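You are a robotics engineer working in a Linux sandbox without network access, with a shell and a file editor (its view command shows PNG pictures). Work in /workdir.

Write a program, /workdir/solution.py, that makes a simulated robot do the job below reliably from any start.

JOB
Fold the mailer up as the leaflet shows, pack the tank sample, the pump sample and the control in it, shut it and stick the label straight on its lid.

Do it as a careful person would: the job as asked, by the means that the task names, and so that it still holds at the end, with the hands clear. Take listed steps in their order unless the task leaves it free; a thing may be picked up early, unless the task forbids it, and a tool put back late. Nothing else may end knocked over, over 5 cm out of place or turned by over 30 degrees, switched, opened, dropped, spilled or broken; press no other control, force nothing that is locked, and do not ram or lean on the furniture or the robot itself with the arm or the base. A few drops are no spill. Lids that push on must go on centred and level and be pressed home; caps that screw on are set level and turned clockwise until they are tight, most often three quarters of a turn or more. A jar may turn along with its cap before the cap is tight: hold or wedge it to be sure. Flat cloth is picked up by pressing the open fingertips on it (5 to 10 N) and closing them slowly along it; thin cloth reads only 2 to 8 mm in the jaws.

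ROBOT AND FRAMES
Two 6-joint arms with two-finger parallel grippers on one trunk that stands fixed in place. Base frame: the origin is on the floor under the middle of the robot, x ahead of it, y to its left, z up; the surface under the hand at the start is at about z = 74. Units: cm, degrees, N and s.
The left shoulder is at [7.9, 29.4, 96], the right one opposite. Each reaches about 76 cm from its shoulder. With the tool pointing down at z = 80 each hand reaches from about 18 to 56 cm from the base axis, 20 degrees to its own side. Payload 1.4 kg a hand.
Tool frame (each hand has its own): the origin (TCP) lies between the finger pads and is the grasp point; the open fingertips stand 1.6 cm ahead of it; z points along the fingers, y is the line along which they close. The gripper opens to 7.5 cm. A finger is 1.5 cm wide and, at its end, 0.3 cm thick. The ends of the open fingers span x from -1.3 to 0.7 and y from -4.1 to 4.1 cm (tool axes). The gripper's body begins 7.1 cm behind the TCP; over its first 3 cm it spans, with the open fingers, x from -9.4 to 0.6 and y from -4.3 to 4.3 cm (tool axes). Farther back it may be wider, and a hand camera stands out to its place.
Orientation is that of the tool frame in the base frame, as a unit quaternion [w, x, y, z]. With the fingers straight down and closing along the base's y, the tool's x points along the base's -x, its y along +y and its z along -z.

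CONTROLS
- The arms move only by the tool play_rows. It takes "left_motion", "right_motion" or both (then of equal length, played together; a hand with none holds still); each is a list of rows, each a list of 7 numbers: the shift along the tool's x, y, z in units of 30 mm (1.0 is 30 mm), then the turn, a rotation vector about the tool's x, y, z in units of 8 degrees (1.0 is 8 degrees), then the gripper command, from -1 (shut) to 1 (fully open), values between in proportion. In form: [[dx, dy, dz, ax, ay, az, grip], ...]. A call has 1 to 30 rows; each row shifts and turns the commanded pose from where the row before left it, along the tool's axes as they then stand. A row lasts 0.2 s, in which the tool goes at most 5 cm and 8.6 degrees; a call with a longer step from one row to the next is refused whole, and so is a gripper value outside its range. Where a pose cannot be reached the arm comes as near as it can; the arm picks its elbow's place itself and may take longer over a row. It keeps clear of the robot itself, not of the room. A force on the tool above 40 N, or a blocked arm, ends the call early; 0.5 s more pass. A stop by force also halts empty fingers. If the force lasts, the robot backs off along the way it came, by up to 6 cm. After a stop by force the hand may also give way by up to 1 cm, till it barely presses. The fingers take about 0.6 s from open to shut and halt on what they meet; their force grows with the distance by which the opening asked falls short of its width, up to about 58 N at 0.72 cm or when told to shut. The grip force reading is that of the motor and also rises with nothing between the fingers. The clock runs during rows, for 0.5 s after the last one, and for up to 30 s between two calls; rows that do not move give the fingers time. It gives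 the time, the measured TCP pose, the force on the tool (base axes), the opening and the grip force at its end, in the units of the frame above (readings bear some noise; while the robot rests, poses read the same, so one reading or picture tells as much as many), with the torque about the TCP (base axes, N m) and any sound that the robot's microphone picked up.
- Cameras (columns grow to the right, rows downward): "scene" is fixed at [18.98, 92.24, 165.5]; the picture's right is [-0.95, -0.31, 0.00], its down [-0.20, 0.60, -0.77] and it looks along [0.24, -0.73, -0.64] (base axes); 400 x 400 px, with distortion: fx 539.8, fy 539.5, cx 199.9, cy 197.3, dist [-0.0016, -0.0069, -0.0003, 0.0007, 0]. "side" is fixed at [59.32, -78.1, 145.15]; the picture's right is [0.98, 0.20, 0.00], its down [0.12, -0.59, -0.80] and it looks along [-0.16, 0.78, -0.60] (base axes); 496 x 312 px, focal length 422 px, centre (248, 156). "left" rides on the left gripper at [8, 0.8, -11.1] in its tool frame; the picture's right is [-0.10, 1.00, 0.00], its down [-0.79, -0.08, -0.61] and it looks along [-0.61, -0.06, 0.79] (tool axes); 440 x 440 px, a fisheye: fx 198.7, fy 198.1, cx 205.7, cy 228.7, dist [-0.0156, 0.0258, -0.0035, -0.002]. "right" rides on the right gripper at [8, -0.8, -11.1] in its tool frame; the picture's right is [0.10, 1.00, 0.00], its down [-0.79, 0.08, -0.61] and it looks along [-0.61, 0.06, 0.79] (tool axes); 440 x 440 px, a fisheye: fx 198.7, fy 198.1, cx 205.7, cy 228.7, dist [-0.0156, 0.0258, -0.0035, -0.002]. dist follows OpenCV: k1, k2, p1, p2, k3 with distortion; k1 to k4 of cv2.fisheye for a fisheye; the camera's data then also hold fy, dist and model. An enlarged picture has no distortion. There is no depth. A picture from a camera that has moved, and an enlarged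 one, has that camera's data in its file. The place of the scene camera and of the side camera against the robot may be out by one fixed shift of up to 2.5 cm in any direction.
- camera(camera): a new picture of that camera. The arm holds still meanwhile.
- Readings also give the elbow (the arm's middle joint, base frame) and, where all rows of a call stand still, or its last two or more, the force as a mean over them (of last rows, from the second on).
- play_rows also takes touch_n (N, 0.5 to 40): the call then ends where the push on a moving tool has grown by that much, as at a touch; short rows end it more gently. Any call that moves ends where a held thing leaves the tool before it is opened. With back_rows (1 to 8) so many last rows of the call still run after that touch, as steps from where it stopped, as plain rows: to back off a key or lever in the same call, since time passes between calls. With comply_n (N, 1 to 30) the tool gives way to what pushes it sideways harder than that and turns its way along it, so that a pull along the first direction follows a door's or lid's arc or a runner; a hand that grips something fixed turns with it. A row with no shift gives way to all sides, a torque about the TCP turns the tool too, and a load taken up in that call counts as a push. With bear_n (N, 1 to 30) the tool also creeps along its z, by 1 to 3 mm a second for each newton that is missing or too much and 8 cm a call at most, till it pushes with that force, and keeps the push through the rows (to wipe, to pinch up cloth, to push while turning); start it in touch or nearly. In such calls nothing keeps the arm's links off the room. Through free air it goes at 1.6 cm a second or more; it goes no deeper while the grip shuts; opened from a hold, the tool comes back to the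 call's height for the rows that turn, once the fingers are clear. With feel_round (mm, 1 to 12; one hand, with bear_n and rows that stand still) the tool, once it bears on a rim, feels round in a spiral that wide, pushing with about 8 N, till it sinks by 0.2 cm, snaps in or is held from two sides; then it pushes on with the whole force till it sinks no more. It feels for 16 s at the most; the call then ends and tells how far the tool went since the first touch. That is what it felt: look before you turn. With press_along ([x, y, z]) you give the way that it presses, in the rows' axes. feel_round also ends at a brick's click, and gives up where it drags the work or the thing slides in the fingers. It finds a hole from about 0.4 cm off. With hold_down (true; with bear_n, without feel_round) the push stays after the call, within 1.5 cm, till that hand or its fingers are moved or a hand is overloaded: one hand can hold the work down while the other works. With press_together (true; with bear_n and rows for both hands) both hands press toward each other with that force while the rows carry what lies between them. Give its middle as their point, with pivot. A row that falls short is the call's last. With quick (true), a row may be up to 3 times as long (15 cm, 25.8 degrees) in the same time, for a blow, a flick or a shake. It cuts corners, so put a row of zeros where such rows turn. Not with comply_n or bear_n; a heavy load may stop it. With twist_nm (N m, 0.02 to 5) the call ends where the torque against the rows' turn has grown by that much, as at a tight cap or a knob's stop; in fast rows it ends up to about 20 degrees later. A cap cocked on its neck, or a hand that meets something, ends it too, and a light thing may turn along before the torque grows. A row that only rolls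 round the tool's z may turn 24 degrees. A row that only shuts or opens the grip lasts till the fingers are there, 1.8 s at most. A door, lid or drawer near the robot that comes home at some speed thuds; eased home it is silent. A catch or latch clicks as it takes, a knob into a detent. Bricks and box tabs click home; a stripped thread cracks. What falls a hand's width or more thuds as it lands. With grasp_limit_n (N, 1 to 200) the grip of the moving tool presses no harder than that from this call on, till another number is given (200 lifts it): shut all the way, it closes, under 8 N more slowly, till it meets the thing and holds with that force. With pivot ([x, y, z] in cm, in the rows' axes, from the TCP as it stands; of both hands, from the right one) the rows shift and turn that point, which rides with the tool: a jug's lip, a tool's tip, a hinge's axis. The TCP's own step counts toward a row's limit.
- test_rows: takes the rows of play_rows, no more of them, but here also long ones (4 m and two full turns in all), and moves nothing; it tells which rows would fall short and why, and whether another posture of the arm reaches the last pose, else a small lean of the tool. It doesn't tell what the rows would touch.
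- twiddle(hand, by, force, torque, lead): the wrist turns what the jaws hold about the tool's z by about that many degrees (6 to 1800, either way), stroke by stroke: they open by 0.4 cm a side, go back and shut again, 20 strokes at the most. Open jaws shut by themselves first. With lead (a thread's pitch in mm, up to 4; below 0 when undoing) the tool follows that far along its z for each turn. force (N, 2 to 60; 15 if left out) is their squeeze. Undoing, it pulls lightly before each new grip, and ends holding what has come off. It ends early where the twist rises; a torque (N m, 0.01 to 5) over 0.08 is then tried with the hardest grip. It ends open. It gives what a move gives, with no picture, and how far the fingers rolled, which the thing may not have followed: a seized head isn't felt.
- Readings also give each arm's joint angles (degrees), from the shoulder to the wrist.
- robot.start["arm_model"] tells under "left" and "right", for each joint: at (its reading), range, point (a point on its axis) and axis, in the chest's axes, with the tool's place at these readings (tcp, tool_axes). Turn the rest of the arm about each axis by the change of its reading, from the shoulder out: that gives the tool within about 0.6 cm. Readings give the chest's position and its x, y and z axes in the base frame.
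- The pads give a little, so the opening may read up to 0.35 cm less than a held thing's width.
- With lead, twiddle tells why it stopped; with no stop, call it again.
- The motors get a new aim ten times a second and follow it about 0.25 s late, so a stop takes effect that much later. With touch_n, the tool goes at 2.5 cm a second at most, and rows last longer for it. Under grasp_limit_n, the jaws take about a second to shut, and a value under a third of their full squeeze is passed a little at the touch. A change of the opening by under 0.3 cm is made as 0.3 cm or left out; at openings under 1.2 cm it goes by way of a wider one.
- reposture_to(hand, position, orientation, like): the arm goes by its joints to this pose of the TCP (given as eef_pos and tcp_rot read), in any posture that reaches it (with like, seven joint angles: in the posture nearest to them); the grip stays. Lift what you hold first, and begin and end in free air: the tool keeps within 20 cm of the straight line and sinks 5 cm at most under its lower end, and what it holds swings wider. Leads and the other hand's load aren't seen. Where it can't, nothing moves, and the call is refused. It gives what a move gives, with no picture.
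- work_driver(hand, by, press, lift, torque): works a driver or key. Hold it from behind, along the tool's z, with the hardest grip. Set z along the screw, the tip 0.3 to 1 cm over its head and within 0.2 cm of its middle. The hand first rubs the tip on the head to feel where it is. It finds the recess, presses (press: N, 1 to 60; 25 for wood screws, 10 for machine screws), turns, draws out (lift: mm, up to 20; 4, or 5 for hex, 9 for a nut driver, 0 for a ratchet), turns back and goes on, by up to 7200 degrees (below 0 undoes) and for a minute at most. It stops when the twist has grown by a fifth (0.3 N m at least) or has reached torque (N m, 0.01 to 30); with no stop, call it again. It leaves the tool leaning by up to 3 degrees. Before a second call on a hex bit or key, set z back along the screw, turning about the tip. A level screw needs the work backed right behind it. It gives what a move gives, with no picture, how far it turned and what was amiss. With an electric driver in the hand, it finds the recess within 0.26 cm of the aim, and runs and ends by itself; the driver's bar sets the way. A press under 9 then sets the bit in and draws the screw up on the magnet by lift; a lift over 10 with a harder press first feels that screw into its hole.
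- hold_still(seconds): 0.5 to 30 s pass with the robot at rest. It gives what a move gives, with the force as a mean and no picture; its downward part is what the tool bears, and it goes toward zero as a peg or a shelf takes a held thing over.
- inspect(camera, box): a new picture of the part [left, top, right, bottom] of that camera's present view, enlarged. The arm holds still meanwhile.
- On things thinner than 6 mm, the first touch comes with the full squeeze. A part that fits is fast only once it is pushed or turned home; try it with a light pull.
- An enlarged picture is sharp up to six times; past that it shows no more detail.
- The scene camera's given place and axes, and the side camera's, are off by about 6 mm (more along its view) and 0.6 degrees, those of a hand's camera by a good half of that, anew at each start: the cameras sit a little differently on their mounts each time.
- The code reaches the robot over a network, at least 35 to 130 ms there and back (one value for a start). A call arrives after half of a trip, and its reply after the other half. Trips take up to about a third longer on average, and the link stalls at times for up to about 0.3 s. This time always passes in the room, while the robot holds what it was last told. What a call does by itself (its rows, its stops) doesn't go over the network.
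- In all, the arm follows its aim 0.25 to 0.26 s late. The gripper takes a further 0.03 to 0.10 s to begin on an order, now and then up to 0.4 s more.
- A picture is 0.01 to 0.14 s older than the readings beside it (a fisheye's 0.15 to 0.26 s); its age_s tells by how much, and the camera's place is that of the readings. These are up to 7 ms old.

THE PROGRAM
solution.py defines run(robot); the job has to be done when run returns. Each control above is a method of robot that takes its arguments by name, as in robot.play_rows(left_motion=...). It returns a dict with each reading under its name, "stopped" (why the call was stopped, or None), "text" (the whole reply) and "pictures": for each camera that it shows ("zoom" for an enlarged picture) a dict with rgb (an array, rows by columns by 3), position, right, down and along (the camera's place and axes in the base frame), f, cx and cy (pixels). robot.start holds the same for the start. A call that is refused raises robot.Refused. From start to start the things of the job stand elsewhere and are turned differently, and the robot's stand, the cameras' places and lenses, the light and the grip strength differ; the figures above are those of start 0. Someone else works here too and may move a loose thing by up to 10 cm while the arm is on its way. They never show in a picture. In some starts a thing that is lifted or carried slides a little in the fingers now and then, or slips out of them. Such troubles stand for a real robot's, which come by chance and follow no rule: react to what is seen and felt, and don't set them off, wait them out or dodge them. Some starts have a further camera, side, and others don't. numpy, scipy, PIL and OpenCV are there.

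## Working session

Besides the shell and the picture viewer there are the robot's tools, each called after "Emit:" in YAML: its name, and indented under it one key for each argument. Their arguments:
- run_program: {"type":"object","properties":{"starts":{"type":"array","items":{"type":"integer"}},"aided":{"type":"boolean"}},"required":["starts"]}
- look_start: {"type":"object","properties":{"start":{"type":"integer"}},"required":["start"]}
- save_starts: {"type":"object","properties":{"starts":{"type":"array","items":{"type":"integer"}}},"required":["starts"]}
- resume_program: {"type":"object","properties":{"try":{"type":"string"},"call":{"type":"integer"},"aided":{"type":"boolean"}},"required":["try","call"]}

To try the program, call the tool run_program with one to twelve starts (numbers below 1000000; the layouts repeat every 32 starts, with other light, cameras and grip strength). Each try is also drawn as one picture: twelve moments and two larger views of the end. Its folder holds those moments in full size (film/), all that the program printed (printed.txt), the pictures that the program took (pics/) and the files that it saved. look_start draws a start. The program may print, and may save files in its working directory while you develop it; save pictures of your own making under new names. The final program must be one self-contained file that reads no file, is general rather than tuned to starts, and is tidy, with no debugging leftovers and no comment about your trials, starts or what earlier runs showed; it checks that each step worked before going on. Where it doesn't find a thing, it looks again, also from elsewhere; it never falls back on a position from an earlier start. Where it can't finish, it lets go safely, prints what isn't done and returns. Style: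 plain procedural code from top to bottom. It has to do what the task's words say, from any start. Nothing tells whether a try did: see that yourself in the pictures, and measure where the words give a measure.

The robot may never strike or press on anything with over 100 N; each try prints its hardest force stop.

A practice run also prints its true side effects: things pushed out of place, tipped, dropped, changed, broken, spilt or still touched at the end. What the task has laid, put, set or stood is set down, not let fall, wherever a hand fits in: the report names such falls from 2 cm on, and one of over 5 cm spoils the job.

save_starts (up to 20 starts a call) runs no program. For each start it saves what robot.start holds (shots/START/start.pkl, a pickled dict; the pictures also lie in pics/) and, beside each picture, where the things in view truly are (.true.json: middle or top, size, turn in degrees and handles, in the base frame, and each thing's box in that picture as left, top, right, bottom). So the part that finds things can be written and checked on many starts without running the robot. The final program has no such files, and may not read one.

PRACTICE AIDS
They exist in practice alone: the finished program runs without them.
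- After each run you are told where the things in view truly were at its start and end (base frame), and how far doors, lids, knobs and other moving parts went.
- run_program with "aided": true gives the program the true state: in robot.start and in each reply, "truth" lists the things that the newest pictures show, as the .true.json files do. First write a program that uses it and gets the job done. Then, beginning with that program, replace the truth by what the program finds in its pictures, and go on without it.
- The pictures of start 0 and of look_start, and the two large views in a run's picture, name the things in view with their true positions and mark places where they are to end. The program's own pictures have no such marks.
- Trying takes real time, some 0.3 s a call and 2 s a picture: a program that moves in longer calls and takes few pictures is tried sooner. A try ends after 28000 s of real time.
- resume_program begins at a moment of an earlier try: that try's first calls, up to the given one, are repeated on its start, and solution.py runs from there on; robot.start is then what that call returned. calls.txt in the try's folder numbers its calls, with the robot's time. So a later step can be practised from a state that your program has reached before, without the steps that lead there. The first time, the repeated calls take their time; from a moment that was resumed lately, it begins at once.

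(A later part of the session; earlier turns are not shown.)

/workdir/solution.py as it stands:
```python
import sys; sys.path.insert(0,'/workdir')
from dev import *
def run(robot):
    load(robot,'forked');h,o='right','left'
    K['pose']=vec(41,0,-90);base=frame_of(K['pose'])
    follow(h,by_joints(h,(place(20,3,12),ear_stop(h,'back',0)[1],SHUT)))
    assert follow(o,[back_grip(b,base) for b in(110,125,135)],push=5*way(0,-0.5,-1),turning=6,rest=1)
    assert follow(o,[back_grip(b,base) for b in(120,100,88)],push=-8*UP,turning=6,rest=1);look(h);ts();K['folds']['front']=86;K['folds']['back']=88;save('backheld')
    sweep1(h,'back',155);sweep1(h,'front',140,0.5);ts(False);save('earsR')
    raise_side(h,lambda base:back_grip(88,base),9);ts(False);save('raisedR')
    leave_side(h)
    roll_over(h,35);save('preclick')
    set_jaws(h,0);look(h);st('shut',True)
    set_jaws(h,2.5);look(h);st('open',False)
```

```bash
cd /workdir; ls; ls runs | tail -8; wc -l src/*.py dev.py solution.py; cat src/a_core.py
```

```text
__pycache__
calan.py
calan2.py
calan3.py
dev.py
ex.py
fing.py
fitcoll.py
kin.py
lib.py
mont.py
pics
pics.sh
planB.py
planC.py
planD.py
runs
shots
solution.py
src
st
st_a.pkl
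start0
t.py
t_find.py
t_top.py
v
vis.py
055_start29
056_start29
057_start29
058_start29
059_start29
060_start29
061_start29
062_start29
  325 src/a_core.py
  235 src/b_cam.py
   70 src/c_survey.py
   60 src/d_mailer.py
  169 src/e_fold.py
  303 dev.py
   14 solution.py
 1176 total
"""Fold a roll-end mailer, pack three sample jars in it, shut it and label it."""
import cv2
import numpy as np
from scipy.ndimage import map_coordinates
from scipy.optimize import least_squares
from scipy.spatial.transform import Rotation

HANDS = ('left', 'right')
SIDE = {'left': 1, 'right': -1}
OTHER = {'left': 'right', 'right': 'left'}
TABLE = 74.0
UP = np.array([0.0, 0.0, 1.0])
JOINTS = [0, 1, 3, 4, 5, 6]
STIFFNESS = np.array([80, 80, 80, 17, 12, 12])
OPEN, SHUT = 7.5, 0.08

# All that the program knows: readings, commanded poses, calibration and the mailer's state.
K = {}


class Trouble(Exception):
    """A step that cannot be finished."""


# ---------------------------------------------------------------- geometry

def vec(*v):
    return np.array(v, float)


def unit(v):
    v = np.asarray(v, float)
    return v / np.linalg.norm(v)


def cross(a, b):
    return np.array([a[1] * b[2] - a[2] * b[1], a[2] * b[0] - a[0] * b[2], a[0] * b[1] - a[1] * b[0]])


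def turn(v):
    """Rotation matrix of a rotation vector."""
    return cv2.Rodrigues(np.asarray(v, float))[0]


def spin(axis, degrees):
    return turn(unit(axis) * np.radians(degrees))


def rotvec(R):
    v = vec(R[2, 1] - R[1, 2], R[0, 2] - R[2, 0], R[1, 0] - R[0, 1]) / 2
    s, c = np.linalg.norm(v), (np.trace(R) - 1) / 2
    if c < -0.9:
        return Rotation.from_matrix(R).as_rotvec()
    return v if s < 1e-9 else v * np.arctan2(s, c) / s


def angle_between(A, B):
    return np.degrees(np.linalg.norm(rotvec(A.T @ B)))


def wrap(degrees):
    return (degrees + 180) % 360 - 180


def sin(degrees):
    return np.sin(np.radians(degrees))


def cos(degrees):
    return np.cos(np.radians(degrees))


def tool(fingers, camera_side):
    """Tool axes from the way the fingers point and the side that the hand camera is on."""
    z = unit(fingers)
    x = unit(np.asarray(camera_side, float) - z * np.dot(camera_side, z))
    return np.column_stack([x, cross(z, x), z])


# ---------------------------------------------------------------- arm model

def read_arm(model, chest):
    u, _, v = np.linalg.svd(np.array(model['tool_axes']).T)
    return dict(at=np.radians(model['at'])[JOINTS], range=np.radians(model['range'])[JOINTS],
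                point=np.array(model['point'])[JOINTS] + chest, axis=[unit(model['axis'][j]) for j in JOINTS],
                tcp=np.array(model['tcp']) + chest, axes=u @ v)


def forward(hand, q):
    """Nominal tool pose for joint angles, with each joint's point and axis."""
    arm = K['arm'][hand]
    R, t = np.eye(3), np.zeros(3)
    points, axes = np.empty((6, 3)), np.empty((6, 3))
    for j in range(6):
        p, a = arm['point'][j], arm['axis'][j]
        points[j], axes[j] = R @ p + t, R @ a
        Q = turn(a * (q[j] - arm['at'][j]))
        t = t + R @ (p - Q @ p)
        R = R @ Q
    return R @ arm['tcp'] + t, R @ arm['axes'], points, axes


def inverse(hand, p, R, q):
    """Joint angles for a nominal pose, and by how much (cm) they miss it."""
    limits = K['arm'][hand]['range']
    for _ in range(40):
        a, A, points, axes = forward(hand, q)
        error = np.r_[p - a, 15 * rotvec(R @ A.T)]
        if np.linalg.norm(error) < 0.02:
            break
        J = np.vstack([np.cross(axes, a - points).T, 15 * axes.T])
        step = np.linalg.solve(J.T @ J + 0.3 * np.eye(6), J.T @ error)
        new = np.clip(q + step * min(1, 0.4 / np.abs(step).max()), limits[:, 0], limits[:, 1])
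        if np.abs(new - q).max() < 1e-4:
            break
        q = new
    return q, np.linalg.norm(error)


# An arm's error: joint offsets, shift and turn of its mount, give of the joints under their
# own weight, shift and turn of the hand camera. These are the values to expect and their spread.
ERROR_MEAN = np.r_[np.zeros(6), 0, 0, 0, 0, -0.018, 0, np.radians([0, 0.05, 0.1, 0.3, 0.15, 0]), np.zeros(6)]
ERROR_SPREAD = np.r_[np.radians([0.6, 0.9, 1.2, 4.5, 2.5, 2.5]), 1.2, 0.6, 0.4, 0.006, 0.012, 0.004,
                     np.radians([0.001, 0.05, 0.15, 0.2, 0.2, 0.001]), 0.35, 0.35, 0.4, 0.006, 0.006, 0.006]


def weight_torques(points, axes, p, R):
    masses = ((1.2, (points[1] + points[2]) / 2), (0.9, (points[2] + points[3]) / 2),
              (0.45, (points[3] + points[4]) / 2), (0.4, points[5]), (0.7, p + R @ vec(-4, 0, -10)))
    torques = np.zeros(6)
    for j in range(1, 6):
        arm = sum(m * (c - points[j]) for m, c in masses[j - 1:])
        torques[j] = 0.0981 * (arm[0] * axes[j][1] - arm[1] * axes[j][0])
    return torques


def true_pose(hand, p, R, q, error=None):
    """Where the tool truly is when it reads (p, R) at joint angles q."""
    e = K['error'][hand] if error is None else error
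    a, A, points, axes = forward(hand, q)
    b, B, _, _ = forward(hand, q + e[:6] + e[12:18] * weight_torques(points, axes, a, A))
    mount, foot = turn(e[9:12]), K['arm'][hand]['point'][0]
    return foot + e[6:9] + mount @ (b + p - a - foot), mount @ B @ A.T @ R


def reading_for(hand, p, R, q):
    """The reading at which the tool truly is at (p, R), with its joint angles and their miss."""
    a, A, _, _ = forward(hand, q)
    for _ in range(4):
        b, B = true_pose(hand, a, A, q)
        if np.linalg.norm(p - b) + 0.25 * angle_between(B, R) < 0.03:
            return a, A, q, 0.0
        a, A = a + p - b, R @ B.T @ A
        q, miss = inverse(hand, a, A, q)
    return a, A, q, miss


def reading(hand):
    r = K['last']
    w, x, y, z = r[hand + '_tcp_rot']
    return (np.array(r[hand + '_eef_pos'], float), Rotation.from_quat([x, y, z, w]).as_matrix(),
            np.radians(r[hand + '_joint angles'])[JOINTS])


def where(hand):
    return true_pose(hand, *reading(hand))


def width(hand):
    return K['last'][hand + '_width']


def posture(hand, p, R):
    """Joint angles at which the tool truly is at a pose, and by how much they miss it."""
    foot = K['arm'][hand]['point'][0]
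    start = np.radians([-SIDE[hand] * np.degrees(np.arctan2(p[1] - foot[1], p[0] - foot[0])), 35, 100, 30, 90, 0])
    return reading_for(hand, p, R, start)[2:]


def slack(hand, p, R):
    """Degrees that the joints have left at a pose; below 0 if it is out of reach."""
    q, miss = posture(hand, p, R)
    if miss > 0.1:
        return -10 * miss
    limits = K['arm'][hand]['range']
    room = np.degrees(np.minimum(q - limits[:, 0], limits[:, 1] - q))
    return (room - [0, 0, 12, 0, 8, 0]).min()


# ---------------------------------------------------------------- moving

def call(name, **arguments):
    reply = getattr(K['robot'], name)(**arguments)
    if 't' in reply:
        K['last'] = {key: value for key, value in reply.items() if key != 'pictures'}
    return reply


def begin(robot):
    start = robot.start
    K.clear()
    K.update(robot=robot, last=start, command={}, goal={}, push={}, trim={}, folds={}, contact={hand: vec(0, 0, 1.6) for hand in HANDS}, opening={hand: OPEN for hand in HANDS},
             arm={hand: read_arm(start['arm_model'][hand], np.array(start['chest position'])) for hand in HANDS},
             error={hand: ERROR_MEAN.copy() for hand in HANDS},
             pose=None, lie=0, lies={}, sights=[], tips={}, mount={}, fixed={})
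    for hand in HANDS:
        resume_from_reading(hand)


def resume_from_reading(hand):
    K['command'][hand] = reading(hand)
    K['goal'][hand] = where(hand)
    K['push'][hand], K['trim'][hand] = np.zeros(6), np.zeros(3)


def give(hand, q, push):
    """The shift and turn by which the soft arm has to be sent beyond a pose to push there with a force and a moment."""
    p, R, points, axes = forward(hand, q)
    bend = (np.cross(axes, p + R @ K['contact'][hand] - points) @ push[:3] / 100 + axes @ push[3:]) / STIFFNESS
    return np.r_[bend @ np.cross(axes, p - points), bend @ axes]


def play(paths, speed=4.0, turning=8.0, rest=0, push=None, **options):
    """Move hands together through equally many true poses (p, R, opening or None); speeds are per row.

    A hand's push (N) is built up on the way to the first pose and stays. Returns whether all rows ran as asked."""
    hands = list(paths)
    rows, marks = {hand: [] for hand in hands}, {hand: [] for hand in hands}
    goal, command, opening = dict(K['goal']), dict(K['command']), dict(K['opening'])
    pushed = dict(K['push'])
    push = dict(pushed, **{hand: np.r_[force, np.zeros(6)][:6] for hand, force in (push or {}).items()})

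    def add_row(hand, p, R, force):
        a, A, q = command[hand]
        b, B, q, _ = reading_for(hand, p + K['trim'][hand], R, q)
        beyond = give(hand, q, force)
        shift, twist = A.T @ (b + beyond[:3] - a), np.degrees(rotvec(A.T @ turn(beyond[3:]) @ B))
        part = min(1, 4.95 / max(np.linalg.norm(shift), 1e-6), 8.55 / max(np.linalg.norm(twist), 1e-6))
        command[hand] = a + A @ shift * part, A @ turn(np.radians(twist) * part), q
        grip = float(np.clip(opening[hand] / OPEN * 2 - 1, -1, 1))
        rows[hand].append([*(shift * part / 3).tolist(), *(twist * part / 8).tolist(), grip])
        marks[hand].append((command[hand], (p, R), opening[hand], force))

    for stops in zip(*paths.values()):
        count = 1
        for hand, (p, R, _) in zip(hands, stops):
            count = max(count, np.linalg.norm(p - goal[hand][0]) / speed, angle_between(goal[hand][1], R) / turning,
                        np.linalg.norm(push[hand] - pushed[hand]) / 5)
        count = int(np.ceil(count - 1e-6))
        for hand, (p, R, wide) in zip(hands, stops):
            a, A = goal[hand]
            opening[hand] = opening[hand] if wide is None else wide
            for f in np.arange(1, count + 1) / count:
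                K['trim'][hand] = K['trim'][hand] * np.exp(-np.linalg.norm(p - a) / count / 8)
                add_row(hand, a + (p - a) * f, A @ turn(rotvec(A.T @ R) * f), pushed[hand] + (push[hand] - pushed[hand]) * f)
            goal[hand], pushed[hand] = (p, R), push[hand]
    for hand in hands:
        rows[hand] += [[0.0] * 6 + rows[hand][-1][6:]] * rest
        marks[hand] += marks[hand][-1:] * rest
    total = len(rows[hands[0]])
    for first in range(0, total, 30):
        reply = call('play_rows', **{hand + '_motion': rows[hand][first:first + 30] for hand in hands}, **options)
        cut = bool(reply['stopped']) or 'out of reach' in reply['text']
        for hand in hands:
            K['command'][hand], K['goal'][hand], K['opening'][hand], K['push'][hand] = marks[hand][min(first + 30, total) - 1]
            if cut or 'bear_n' in options:
                resume_from_reading(hand)
        if cut:
            return False
    return True


def follow(hand, stops, push=None, **options):
    return play({hand: stops}, push=None if push is None else {hand: push}, **options)


def move(hand, p, R=None, opening=None, **options):
    return follow(hand, [(p, K['goal'][hand][1] if R is None else R, opening)], **options)


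def shift(hand, by, **options):
    return move(hand, K['goal'][hand][0] + by, **options)


def set_jaws(hand, opening, rest=2, **options):
    return move(hand, K['goal'][hand][0], None, opening, rest=rest, **options)


def by_joints(hand, stop):
    """Stops that lead to a stop with all joints turning evenly."""
    a, (b, _) = K['command'][hand][2], posture(hand, *stop[:2])
    postures = np.linspace(a, b, int(np.abs(b - a).max() / 0.15) + 2)[1:-1]
    return [(*true_pose(hand, *forward(hand, q)[:2], q), stop[2]) for q in postures] + [stop]


def realign(hand):
    """After a stop only the robot knows the commanded pose. Set it anew, with the hand in free air."""
    p, R, _ = K['command'][hand]
    x, y, z, w = Rotation.from_matrix(R).as_quat().tolist()
    try:
        call('reposture_to', hand=hand, position=p.tolist(), orientation=[w, x, y, z], like=K['last'][hand + '_joint angles'])
    except K['robot'].Refused:
        resume_from_reading(hand)


def settle(hand):
    """Take out what the joints' friction has left between a free hand and its goal, for the moves nearby."""
    miss = K['goal'][hand][0] - where(hand)[0]
    if np.linalg.norm(miss) < 0.8:
        K['trim'][hand] = K['trim'][hand] + miss


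def lag(hand):
    """The shift and turn from where a hand is to its goal."""
    (p, R), (a, A) = K['goal'][hand], where(hand)
    return np.r_[p - a, rotvec(R @ A.T)]


def needed_push(hand, most):
    """The push that would bring a loaded hand to its goal, up to a force."""
    soft = np.column_stack([give(hand, K['command'][hand][2], load) for load in np.eye(6)])
    scale = vec(1, 1, 1, 0.05, 0.05, 0.05)
    A = soft * scale / scale[:, None]
    push = K['push'][hand] + scale * np.linalg.solve(A.T @ A + 1e-4 * np.eye(6), A.T @ (lag(hand) / scale))
    return push * min(1, most / np.linalg.norm(push[:3]))
```

```bash
cd /workdir; cat src/d_mailer.py src/e_fold.py; cat solution.py
```

```text
# ---------------------------------------------------------------- the mailer's panels

def both_sides(half):
    return half + [(-x, y) for x, y in half[::-1]]


# Each panel on the flat blank: what it hangs on, a point of its crease, the way outward from it, and its outline.
PANELS = {'base': (None, (0, 0), (0, 0), both_sides([(8.79, -5.15), (8.79, 5.15)])),
          'front': ('base', (0, -5.15), (0, -1), both_sides([(8.5, -10.87), (8.5, -5.15)])),
          'back': ('base', (0, 5.15), (0, 1), both_sides([(8.5, 5.15), (8.5, 10.95)])),
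          'lid': ('back', (0, 10.95), (0, 1), both_sides([(7.7, 10.95), (7.7, 20.9)])),
          'tuck': ('lid', (0, 20.9), (0, 1), both_sides([(7.27, 20.9), (7.27, 23.7), (7.1, 24.55), (6.62, 25.28),
                                                         (5.9, 25.76), (5.07, 25.93)]))}
for side_name, s_ in (('right', 1), ('left', -1)):
    for name_, parent_, hinge_, outline_ in (
            ('front ear', 'front', (8.48, -8), [(8.48, -10.7), (10.67, -10.53), (13.2, -9.07), (13.2, -5.78), (8.48, -5.45)]),
            ('back ear', 'back', (8.48, 8), [(8.48, 5.45), (13.2, 5.78), (13.2, 9.07), (10.67, 10.53), (8.48, 10.7)]),
            ('outer', 'base', (8.79, 0), [(8.79, -5.25), (14.6, -5.25), (14.6, 5.25), (8.79, 5.25)]),
            ('top', side_name + ' outer', (14.6, 0), [(14.6, -4.9), (15.24, -4.85), (15.24, 4.85), (14.6, 4.9)]),
            ('inner', side_name + ' top', (15.24, 0), [(15.24, -4.82), (20.88, -4.53), (20.88, 4.53), (15.24, 4.82)]),
            ('wing', 'lid', (7.64, 16), [(7.64, 11.2), (8.9, 11.45), (9.95, 12.1), (11.0, 13.1), (11.9, 14.25),
                                         (12.6, 15.35), (12.6, 18.41), (7.64, 20.25)])):
        PANELS[side_name + ' ' + name_] = (parent_, (s_ * hinge_[0], hinge_[1]), (s_, 0), [(s_ * x, y) for x, y in outline_][::s_])
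ACROSS = {'right': 1, 'left': -1}
SPRING = 20


def panel_frame(name, folds=None, base=None):
    """Origin and axes that take a point of the flat blank (z from the card's middle) to where it is on a panel."""
    parent, hinge, outward, _ = PANELS[name]
    if parent is None:
        origin, axes = frame_of(K['pose']) if base is None else base
        return origin + axes[:, 2] * CARD / 2, axes
    origin, axes = panel_frame(parent, folds, base)
    angle = folds[name] if folds and name in folds else K['folds'].get(name, 0.0)
    fold, hinge = spin((outward[1], -outward[0], 0), angle), vec(*hinge, 0)
    return origin + axes @ (hinge - fold @ hinge), axes @ fold


def on_panel(name, x, y, z=0.0, folds=None, base=None):
    origin, axes = panel_frame(name, folds, base)
    return origin + axes @ vec(x, y, z)


def place(x, y, z):
    """A point given in the mailer's frame."""
    origin, axes = frame_of(K['pose'])
    return origin + axes @ vec(x, y, z)


def way(x, y, z):
    """A direction given in the mailer's frame."""
    return frame_of(K['pose'])[1] @ vec(x, y, z)


def tip_at(point, R, opening=SHUT, finger=0, depth=1.6):
    """The stop at which a fingertip (finger 1 or -1 by its side along the tool's y, 0 for the middle) is at a point."""
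    return point - R @ vec(0, finger * opening / 2, depth), R, opening


# ---------------------------------------------------------------- folding

def pry_front_wall(hand):
    """One fingertip pins the base, the other one takes the wall's edge and lifts it by rocking the hand."""
    start, x = K['folds'].get('front', 0.0), 3.5 * ACROSS[hand]
    inset = min(2.0, 7.1 - 5.72 * cos(start))
    pin = place(x, inset - 5.15, CARD)

    def rocked(degrees):
        return tool(way(0, -sin(degrees - 2.3), -cos(degrees - 2.3)), way(ACROSS[hand], 0, 0))

    def edge(fold):
        return vec(inset + 5.72 * cos(fold), 5.72 * sin(fold))

    def bearing(fold):
        return np.degrees(np.arctan2(*edge(fold)[::-1]))

    finger = 1 if rocked(0)[:, 1] @ way(0, 1, 0) > 0 else -1
    follow(hand, [tip_at(pin + 5 * UP, rocked(0), OPEN, finger), tip_at(pin + 1.5 * UP, rocked(0), OPEN, finger)])
    follow(hand, [tip_at(pin + 0.7 * UP, rocked(0), OPEN, finger)], speed=0.4)
    settle(hand)
    K['contact'][hand] = vec(0, finger * (1.5 if start < 4 else 3.5), 1.6)
    follow(hand, [tip_at(pin, rocked(0), OPEN, finger)] * 2, speed=0.4, push=-16 * UP)
    follow(hand, [(*tip_at(pin, rocked(0), edge(start)[0], finger)[:2], 0)], grasp_limit_n=12, rest=1)
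    K['contact'][hand] = vec(0, finger * 3.3, 1.6)
    stops = []
    for fold in np.linspace(start, start + (24 if start < 4 else 46), 7)[1:]:
        rock = bearing(fold) - bearing(start)
        stops.append((*tip_at(pin, rocked(rock), edge(fold) @ vec(cos(rock), sin(rock)), finger)[:2], 0))
    sh('shut',hand,finger)
    follow(hand, stops, push=-26 * UP, turning=4)
    sh('rocked',hand,finger);angles()
    follow(hand, [tip_at(pin, rocked(rock), width(hand), finger)], push=-3 * UP, grasp_limit_n=200)
    follow(hand, [tip_at(pin + 0.3 * UP, rocked(rock), OPEN, finger), tip_at(pin + 8 * UP, rocked(rock / 2), OPEN, finger)], push=0)
    K['contact'][hand] = vec(0, 0, 1.6)


def wall_grip(hand, x, fold, lean=0.0, opening=0, height=4.0, base=None):
    """The stop at which a hand holds the front wall from above, leaning outward."""
    origin, axes = panel_frame('front', {'front': fold}, base)
    side = ACROSS[hand]
    return origin + axes @ vec(x, -5.15 - height, 0), axes @ tool((-side * sin(lean), cos(lean), 0), (side, 0, 0)), opening


def leaning(hand, outward, forward=0.0, camera=(0, -1, 0)):
    """Tool axes with the hand leaning out to its own side and the fingers pointing toward the lid by so many degrees."""
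    return tool(way(-ACROSS[hand] * np.tan(np.radians(outward)), np.tan(np.radians(forward)), -1), way(*camera))


def hold_down(hand, x, y, R, force=18):
    spot = place(x, y, CARD)
    follow(hand, [tip_at(spot + 8 * UP, R), tip_at(spot + UP, R)])
    follow(hand, [tip_at(spot, R)], speed=0.5)
    shift(hand, 0, push=-force * UP)


def let_up(hand, height=9):
    shift(hand, 0.3 * UP, push=0)
    shift(hand, height * UP)


def take_wall(hand, x, lean, fold):
    """Take the front wall by its faces, from above."""
    p, R, _ = wall_grip(hand, x, fold, lean, height=3.6)
    up = panel_frame('front', {'front': fold})[1] @ vec(0, -1, 0)
    follow(hand, [(p + 4.5 * up + 5 * UP, R, 3.5), (p + 4.5 * up, R, 3.5)])
    follow(hand, [(p + 0.5 * up, R, 3.5)], speed=1.5)
    settle(hand)
    follow(hand, [(p, R, 3.5), (p, R, 0)], rest=2)
    K['held'] = (x, lean)


def holding(hand, base, fold):
    """The stop at which the hand on the front wall has the mailer's base at a frame."""
    return wall_grip(hand, K['held'][0], fold, K['held'][1], 0, 3.6, base)


def aloft(pose, height, roll, pitch=0.0):
    """The base's frame when it is lifted, rolled left side up and pitched about its front crease."""
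    origin, axes = frame_of(pose)
    rolled = axes @ spin((0, 1, 0), roll)
    pitched = rolled @ spin((1, 0, 0), pitch)
    return origin + height * UP + (rolled - pitched) @ vec(0, -5.15, 0), pitched


def back_grip(fold, base, opening=0, out=0.0):
    """The stop at which the left hand has the back wall's corner between its fingers, from the side."""
    origin, axes = panel_frame('back', {'back': fold}, base)
    R = axes @ tool((cos(28), -sin(28), 0), (0, -1, 0))
    return origin + axes @ vec(-9.2, 10, 0) - out * R[:, 2], R, opening


def side_tool(hand, lean, tilt=21.0, base=None):
    """Tool axes with the jaws closing across the mailer, the hand leaning out to its own side and toward the front."""
    axes = frame_of(K['pose'])[1] if base is None else base[1]
    return axes @ tool((-ACROSS[hand] * sin(lean) * cos(tilt), sin(tilt), -cos(lean) * cos(tilt)), (0, -1, 0))


def ear_stop(hand, wall, fold, gap=0.0):
    """The stop at which a shut fingertip touches an ear from outside at a fold."""
    name, toward = f'{hand} {wall} ear', 1 if wall == 'back' else -1
    origin, axes = panel_frame(name, {name: fold})
    tilt = np.interp(fold, (0, 90, 150), (2, 18, 28) if wall == 'back' else (8, 0, -10))
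    R = side_tool(hand, 30, tilt) @ spin(UP, ACROSS[hand] * 63)
    point = origin + axes @ vec(ACROSS[hand] * 11.9, toward * 7.1, -CARD / 2 - 0.6 * abs(axes[:, 2] @ R[:, 0]) - 0.15 - gap)
    return tip_at(point, R)


def rolled(hand, degrees):
    """The base's frame with the hand's side lifted. The other side rests on its wall, or on the ends of its ears."""
    origin, axes = frame_of(K['pose'])
    reach = 8.94 if K['folds'].get(OTHER[hand] + ' outer', 0) > 45 else 28
    edge, lifted = vec(-reach * ACROSS[hand], 0, 0), axes @ spin((0, -ACROSS[hand], 0), degrees)
    return origin + (axes - lifted) @ edge, lifted


def side_stop(hand, roll, outer, over, a, b, lean=None, opening=None, gap=0.0):
    """The stop at which the fingertips lie on the inner and the outer side wall, a and b from the strip between them."""
    side, base = ACROSS[hand], rolled(hand, roll)
    folds = {hand + ' outer': outer, hand + ' top': over / 2, hand + ' inner': over / 2}
    upper = on_panel(hand + ' inner', side * (15.24 + a), 0, -CARD / 2 - gap, folds, base)
    chord = (upper - on_panel(hand + ' outer', side * (14.6 - b), 0, -CARD / 2, folds, base)) @ base[1]
    lean = np.degrees(np.arctan2(chord[2], -side * chord[0])) if lean is None else lean
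    R = side_tool(hand, lean, np.interp(over, (20, 110), (21, 33)), base)
    finger = 1 if R[:, 1] @ base[1] @ vec(-side * cos(lean), 0, sin(lean)) > 0 else -1
    return tip_at(upper, R, np.linalg.norm(chord) if opening is None else opening, finger)


def ears_stop(hand, back, ear, rocked, gap=0.0):
    """The stop at which one finger's slanted edge lies on the back ear's top edge, the other one rocked up over the front ear."""
    side, name = ACROSS[hand], hand + ' back ear'
    point = on_panel(name, side * 11.98, 9.77, 0, {'back': back, name: ear})
    R = frame_of(K['pose'])[1] @ spin((1, 0, 0), -rocked) @ tool((-side * sin(40), 0.04, -cos(40)), (-side, 0, 0))
    return point + gap * UP - R @ vec(-1.42, 1.8 * np.sign(R[:, 1] @ way(0, 1, 0)), 0.63), R, 3.3


def crease_stop(wall, fold, R, x=1.0):
    """The stop at which a shut fingertip lies on the outside of the front or the back wall."""
    return tip_at(on_panel(wall, x, 9.7 if wall == 'back' else -9.7, -0.35, {wall: fold}), R)


def press_crease(hand, wall, R, x=1.0):
    """Press a wall that lies well over the base right down, so that it stands when it has sprung back."""
    inward = way(0, 1 if wall == 'front' else -1, 0)
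    for fold, force, slant in ((140, 10, 35), (147, 18, 27), (157, 23, 18)):
        follow(hand, [crease_stop(wall, fold, R, x)], speed=0.6, push=force * (sin(slant) * inward - cos(slant) * UP), rest=3)
        look(hand);sh('press',hand);angles()
    miss = frame_of(K['pose'])[1].T @ (where(hand)[0] - crease_stop(wall, 160, R, x)[0])
    follow(hand, [crease_stop(wall, 140, R, x)], speed=1, push=2 * inward - 3 * UP)
    return miss


def pin_side(hand):
    """Hold the mailer to the table with both open fingers on the hand's flat side wall."""
    side = ACROSS[hand]
    R, spot = tool(way(-side * sin(22), 0, -cos(22)), way(side, 0, 0)), place(side * 16.2, 0, CARD)
    follow(hand, by_joints(hand, tip_at(spot + 9 * UP + way(side * 3, 0, 0), R, 7)) + [tip_at(spot + UP, R, 7)])
    follow(hand, [tip_at(spot, R, 7)], speed=0.5)
    shift(hand, 0, push=-22 * UP)


def ear_grip(hand, back, ear, opening=0, out=0.0):
    """The stop at which a hand has its side's back ear between its fingers."""
    side, name = ACROSS[hand], hand + ' back ear'
    origin, axes = panel_frame(name, {'back': back, name: ear})
    R = axes @ tool((-side * cos(52), -sin(52), 0), (0, 1, 0))
    return origin + axes @ vec(side * 11.0, 9.5, 0) - out * R[:, 2], R, opening
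import sys; sys.path.insert(0,'/workdir')
from dev import *
def run(robot):
    load(robot,'forked');h,o='right','left'
    K['pose']=vec(41,0,-90);base=frame_of(K['pose'])
    follow(h,by_joints(h,(place(20,3,12),ear_stop(h,'back',0)[1],SHUT)))
    assert follow(o,[back_grip(b,base) for b in(110,125,135)],push=5*way(0,-0.5,-1),turning=6,rest=1)
    assert follow(o,[back_grip(b,base) for b in(120,100,88)],push=-8*UP,turning=6,rest=1);look(h);ts();K['folds']['front']=86;K['folds']['back']=88;save('backheld')
    sweep1(h,'back',155);sweep1(h,'front',140,0.5);ts(False);save('earsR')
    raise_side(h,lambda base:back_grip(88,base),9);ts(False);save('raisedR')
    leave_side(h)
    roll_over(h,35);save('preclick')
    set_jaws(h,0);look(h);st('shut',True)
    set_jaws(h,2.5);look(h);st('open',False)
```

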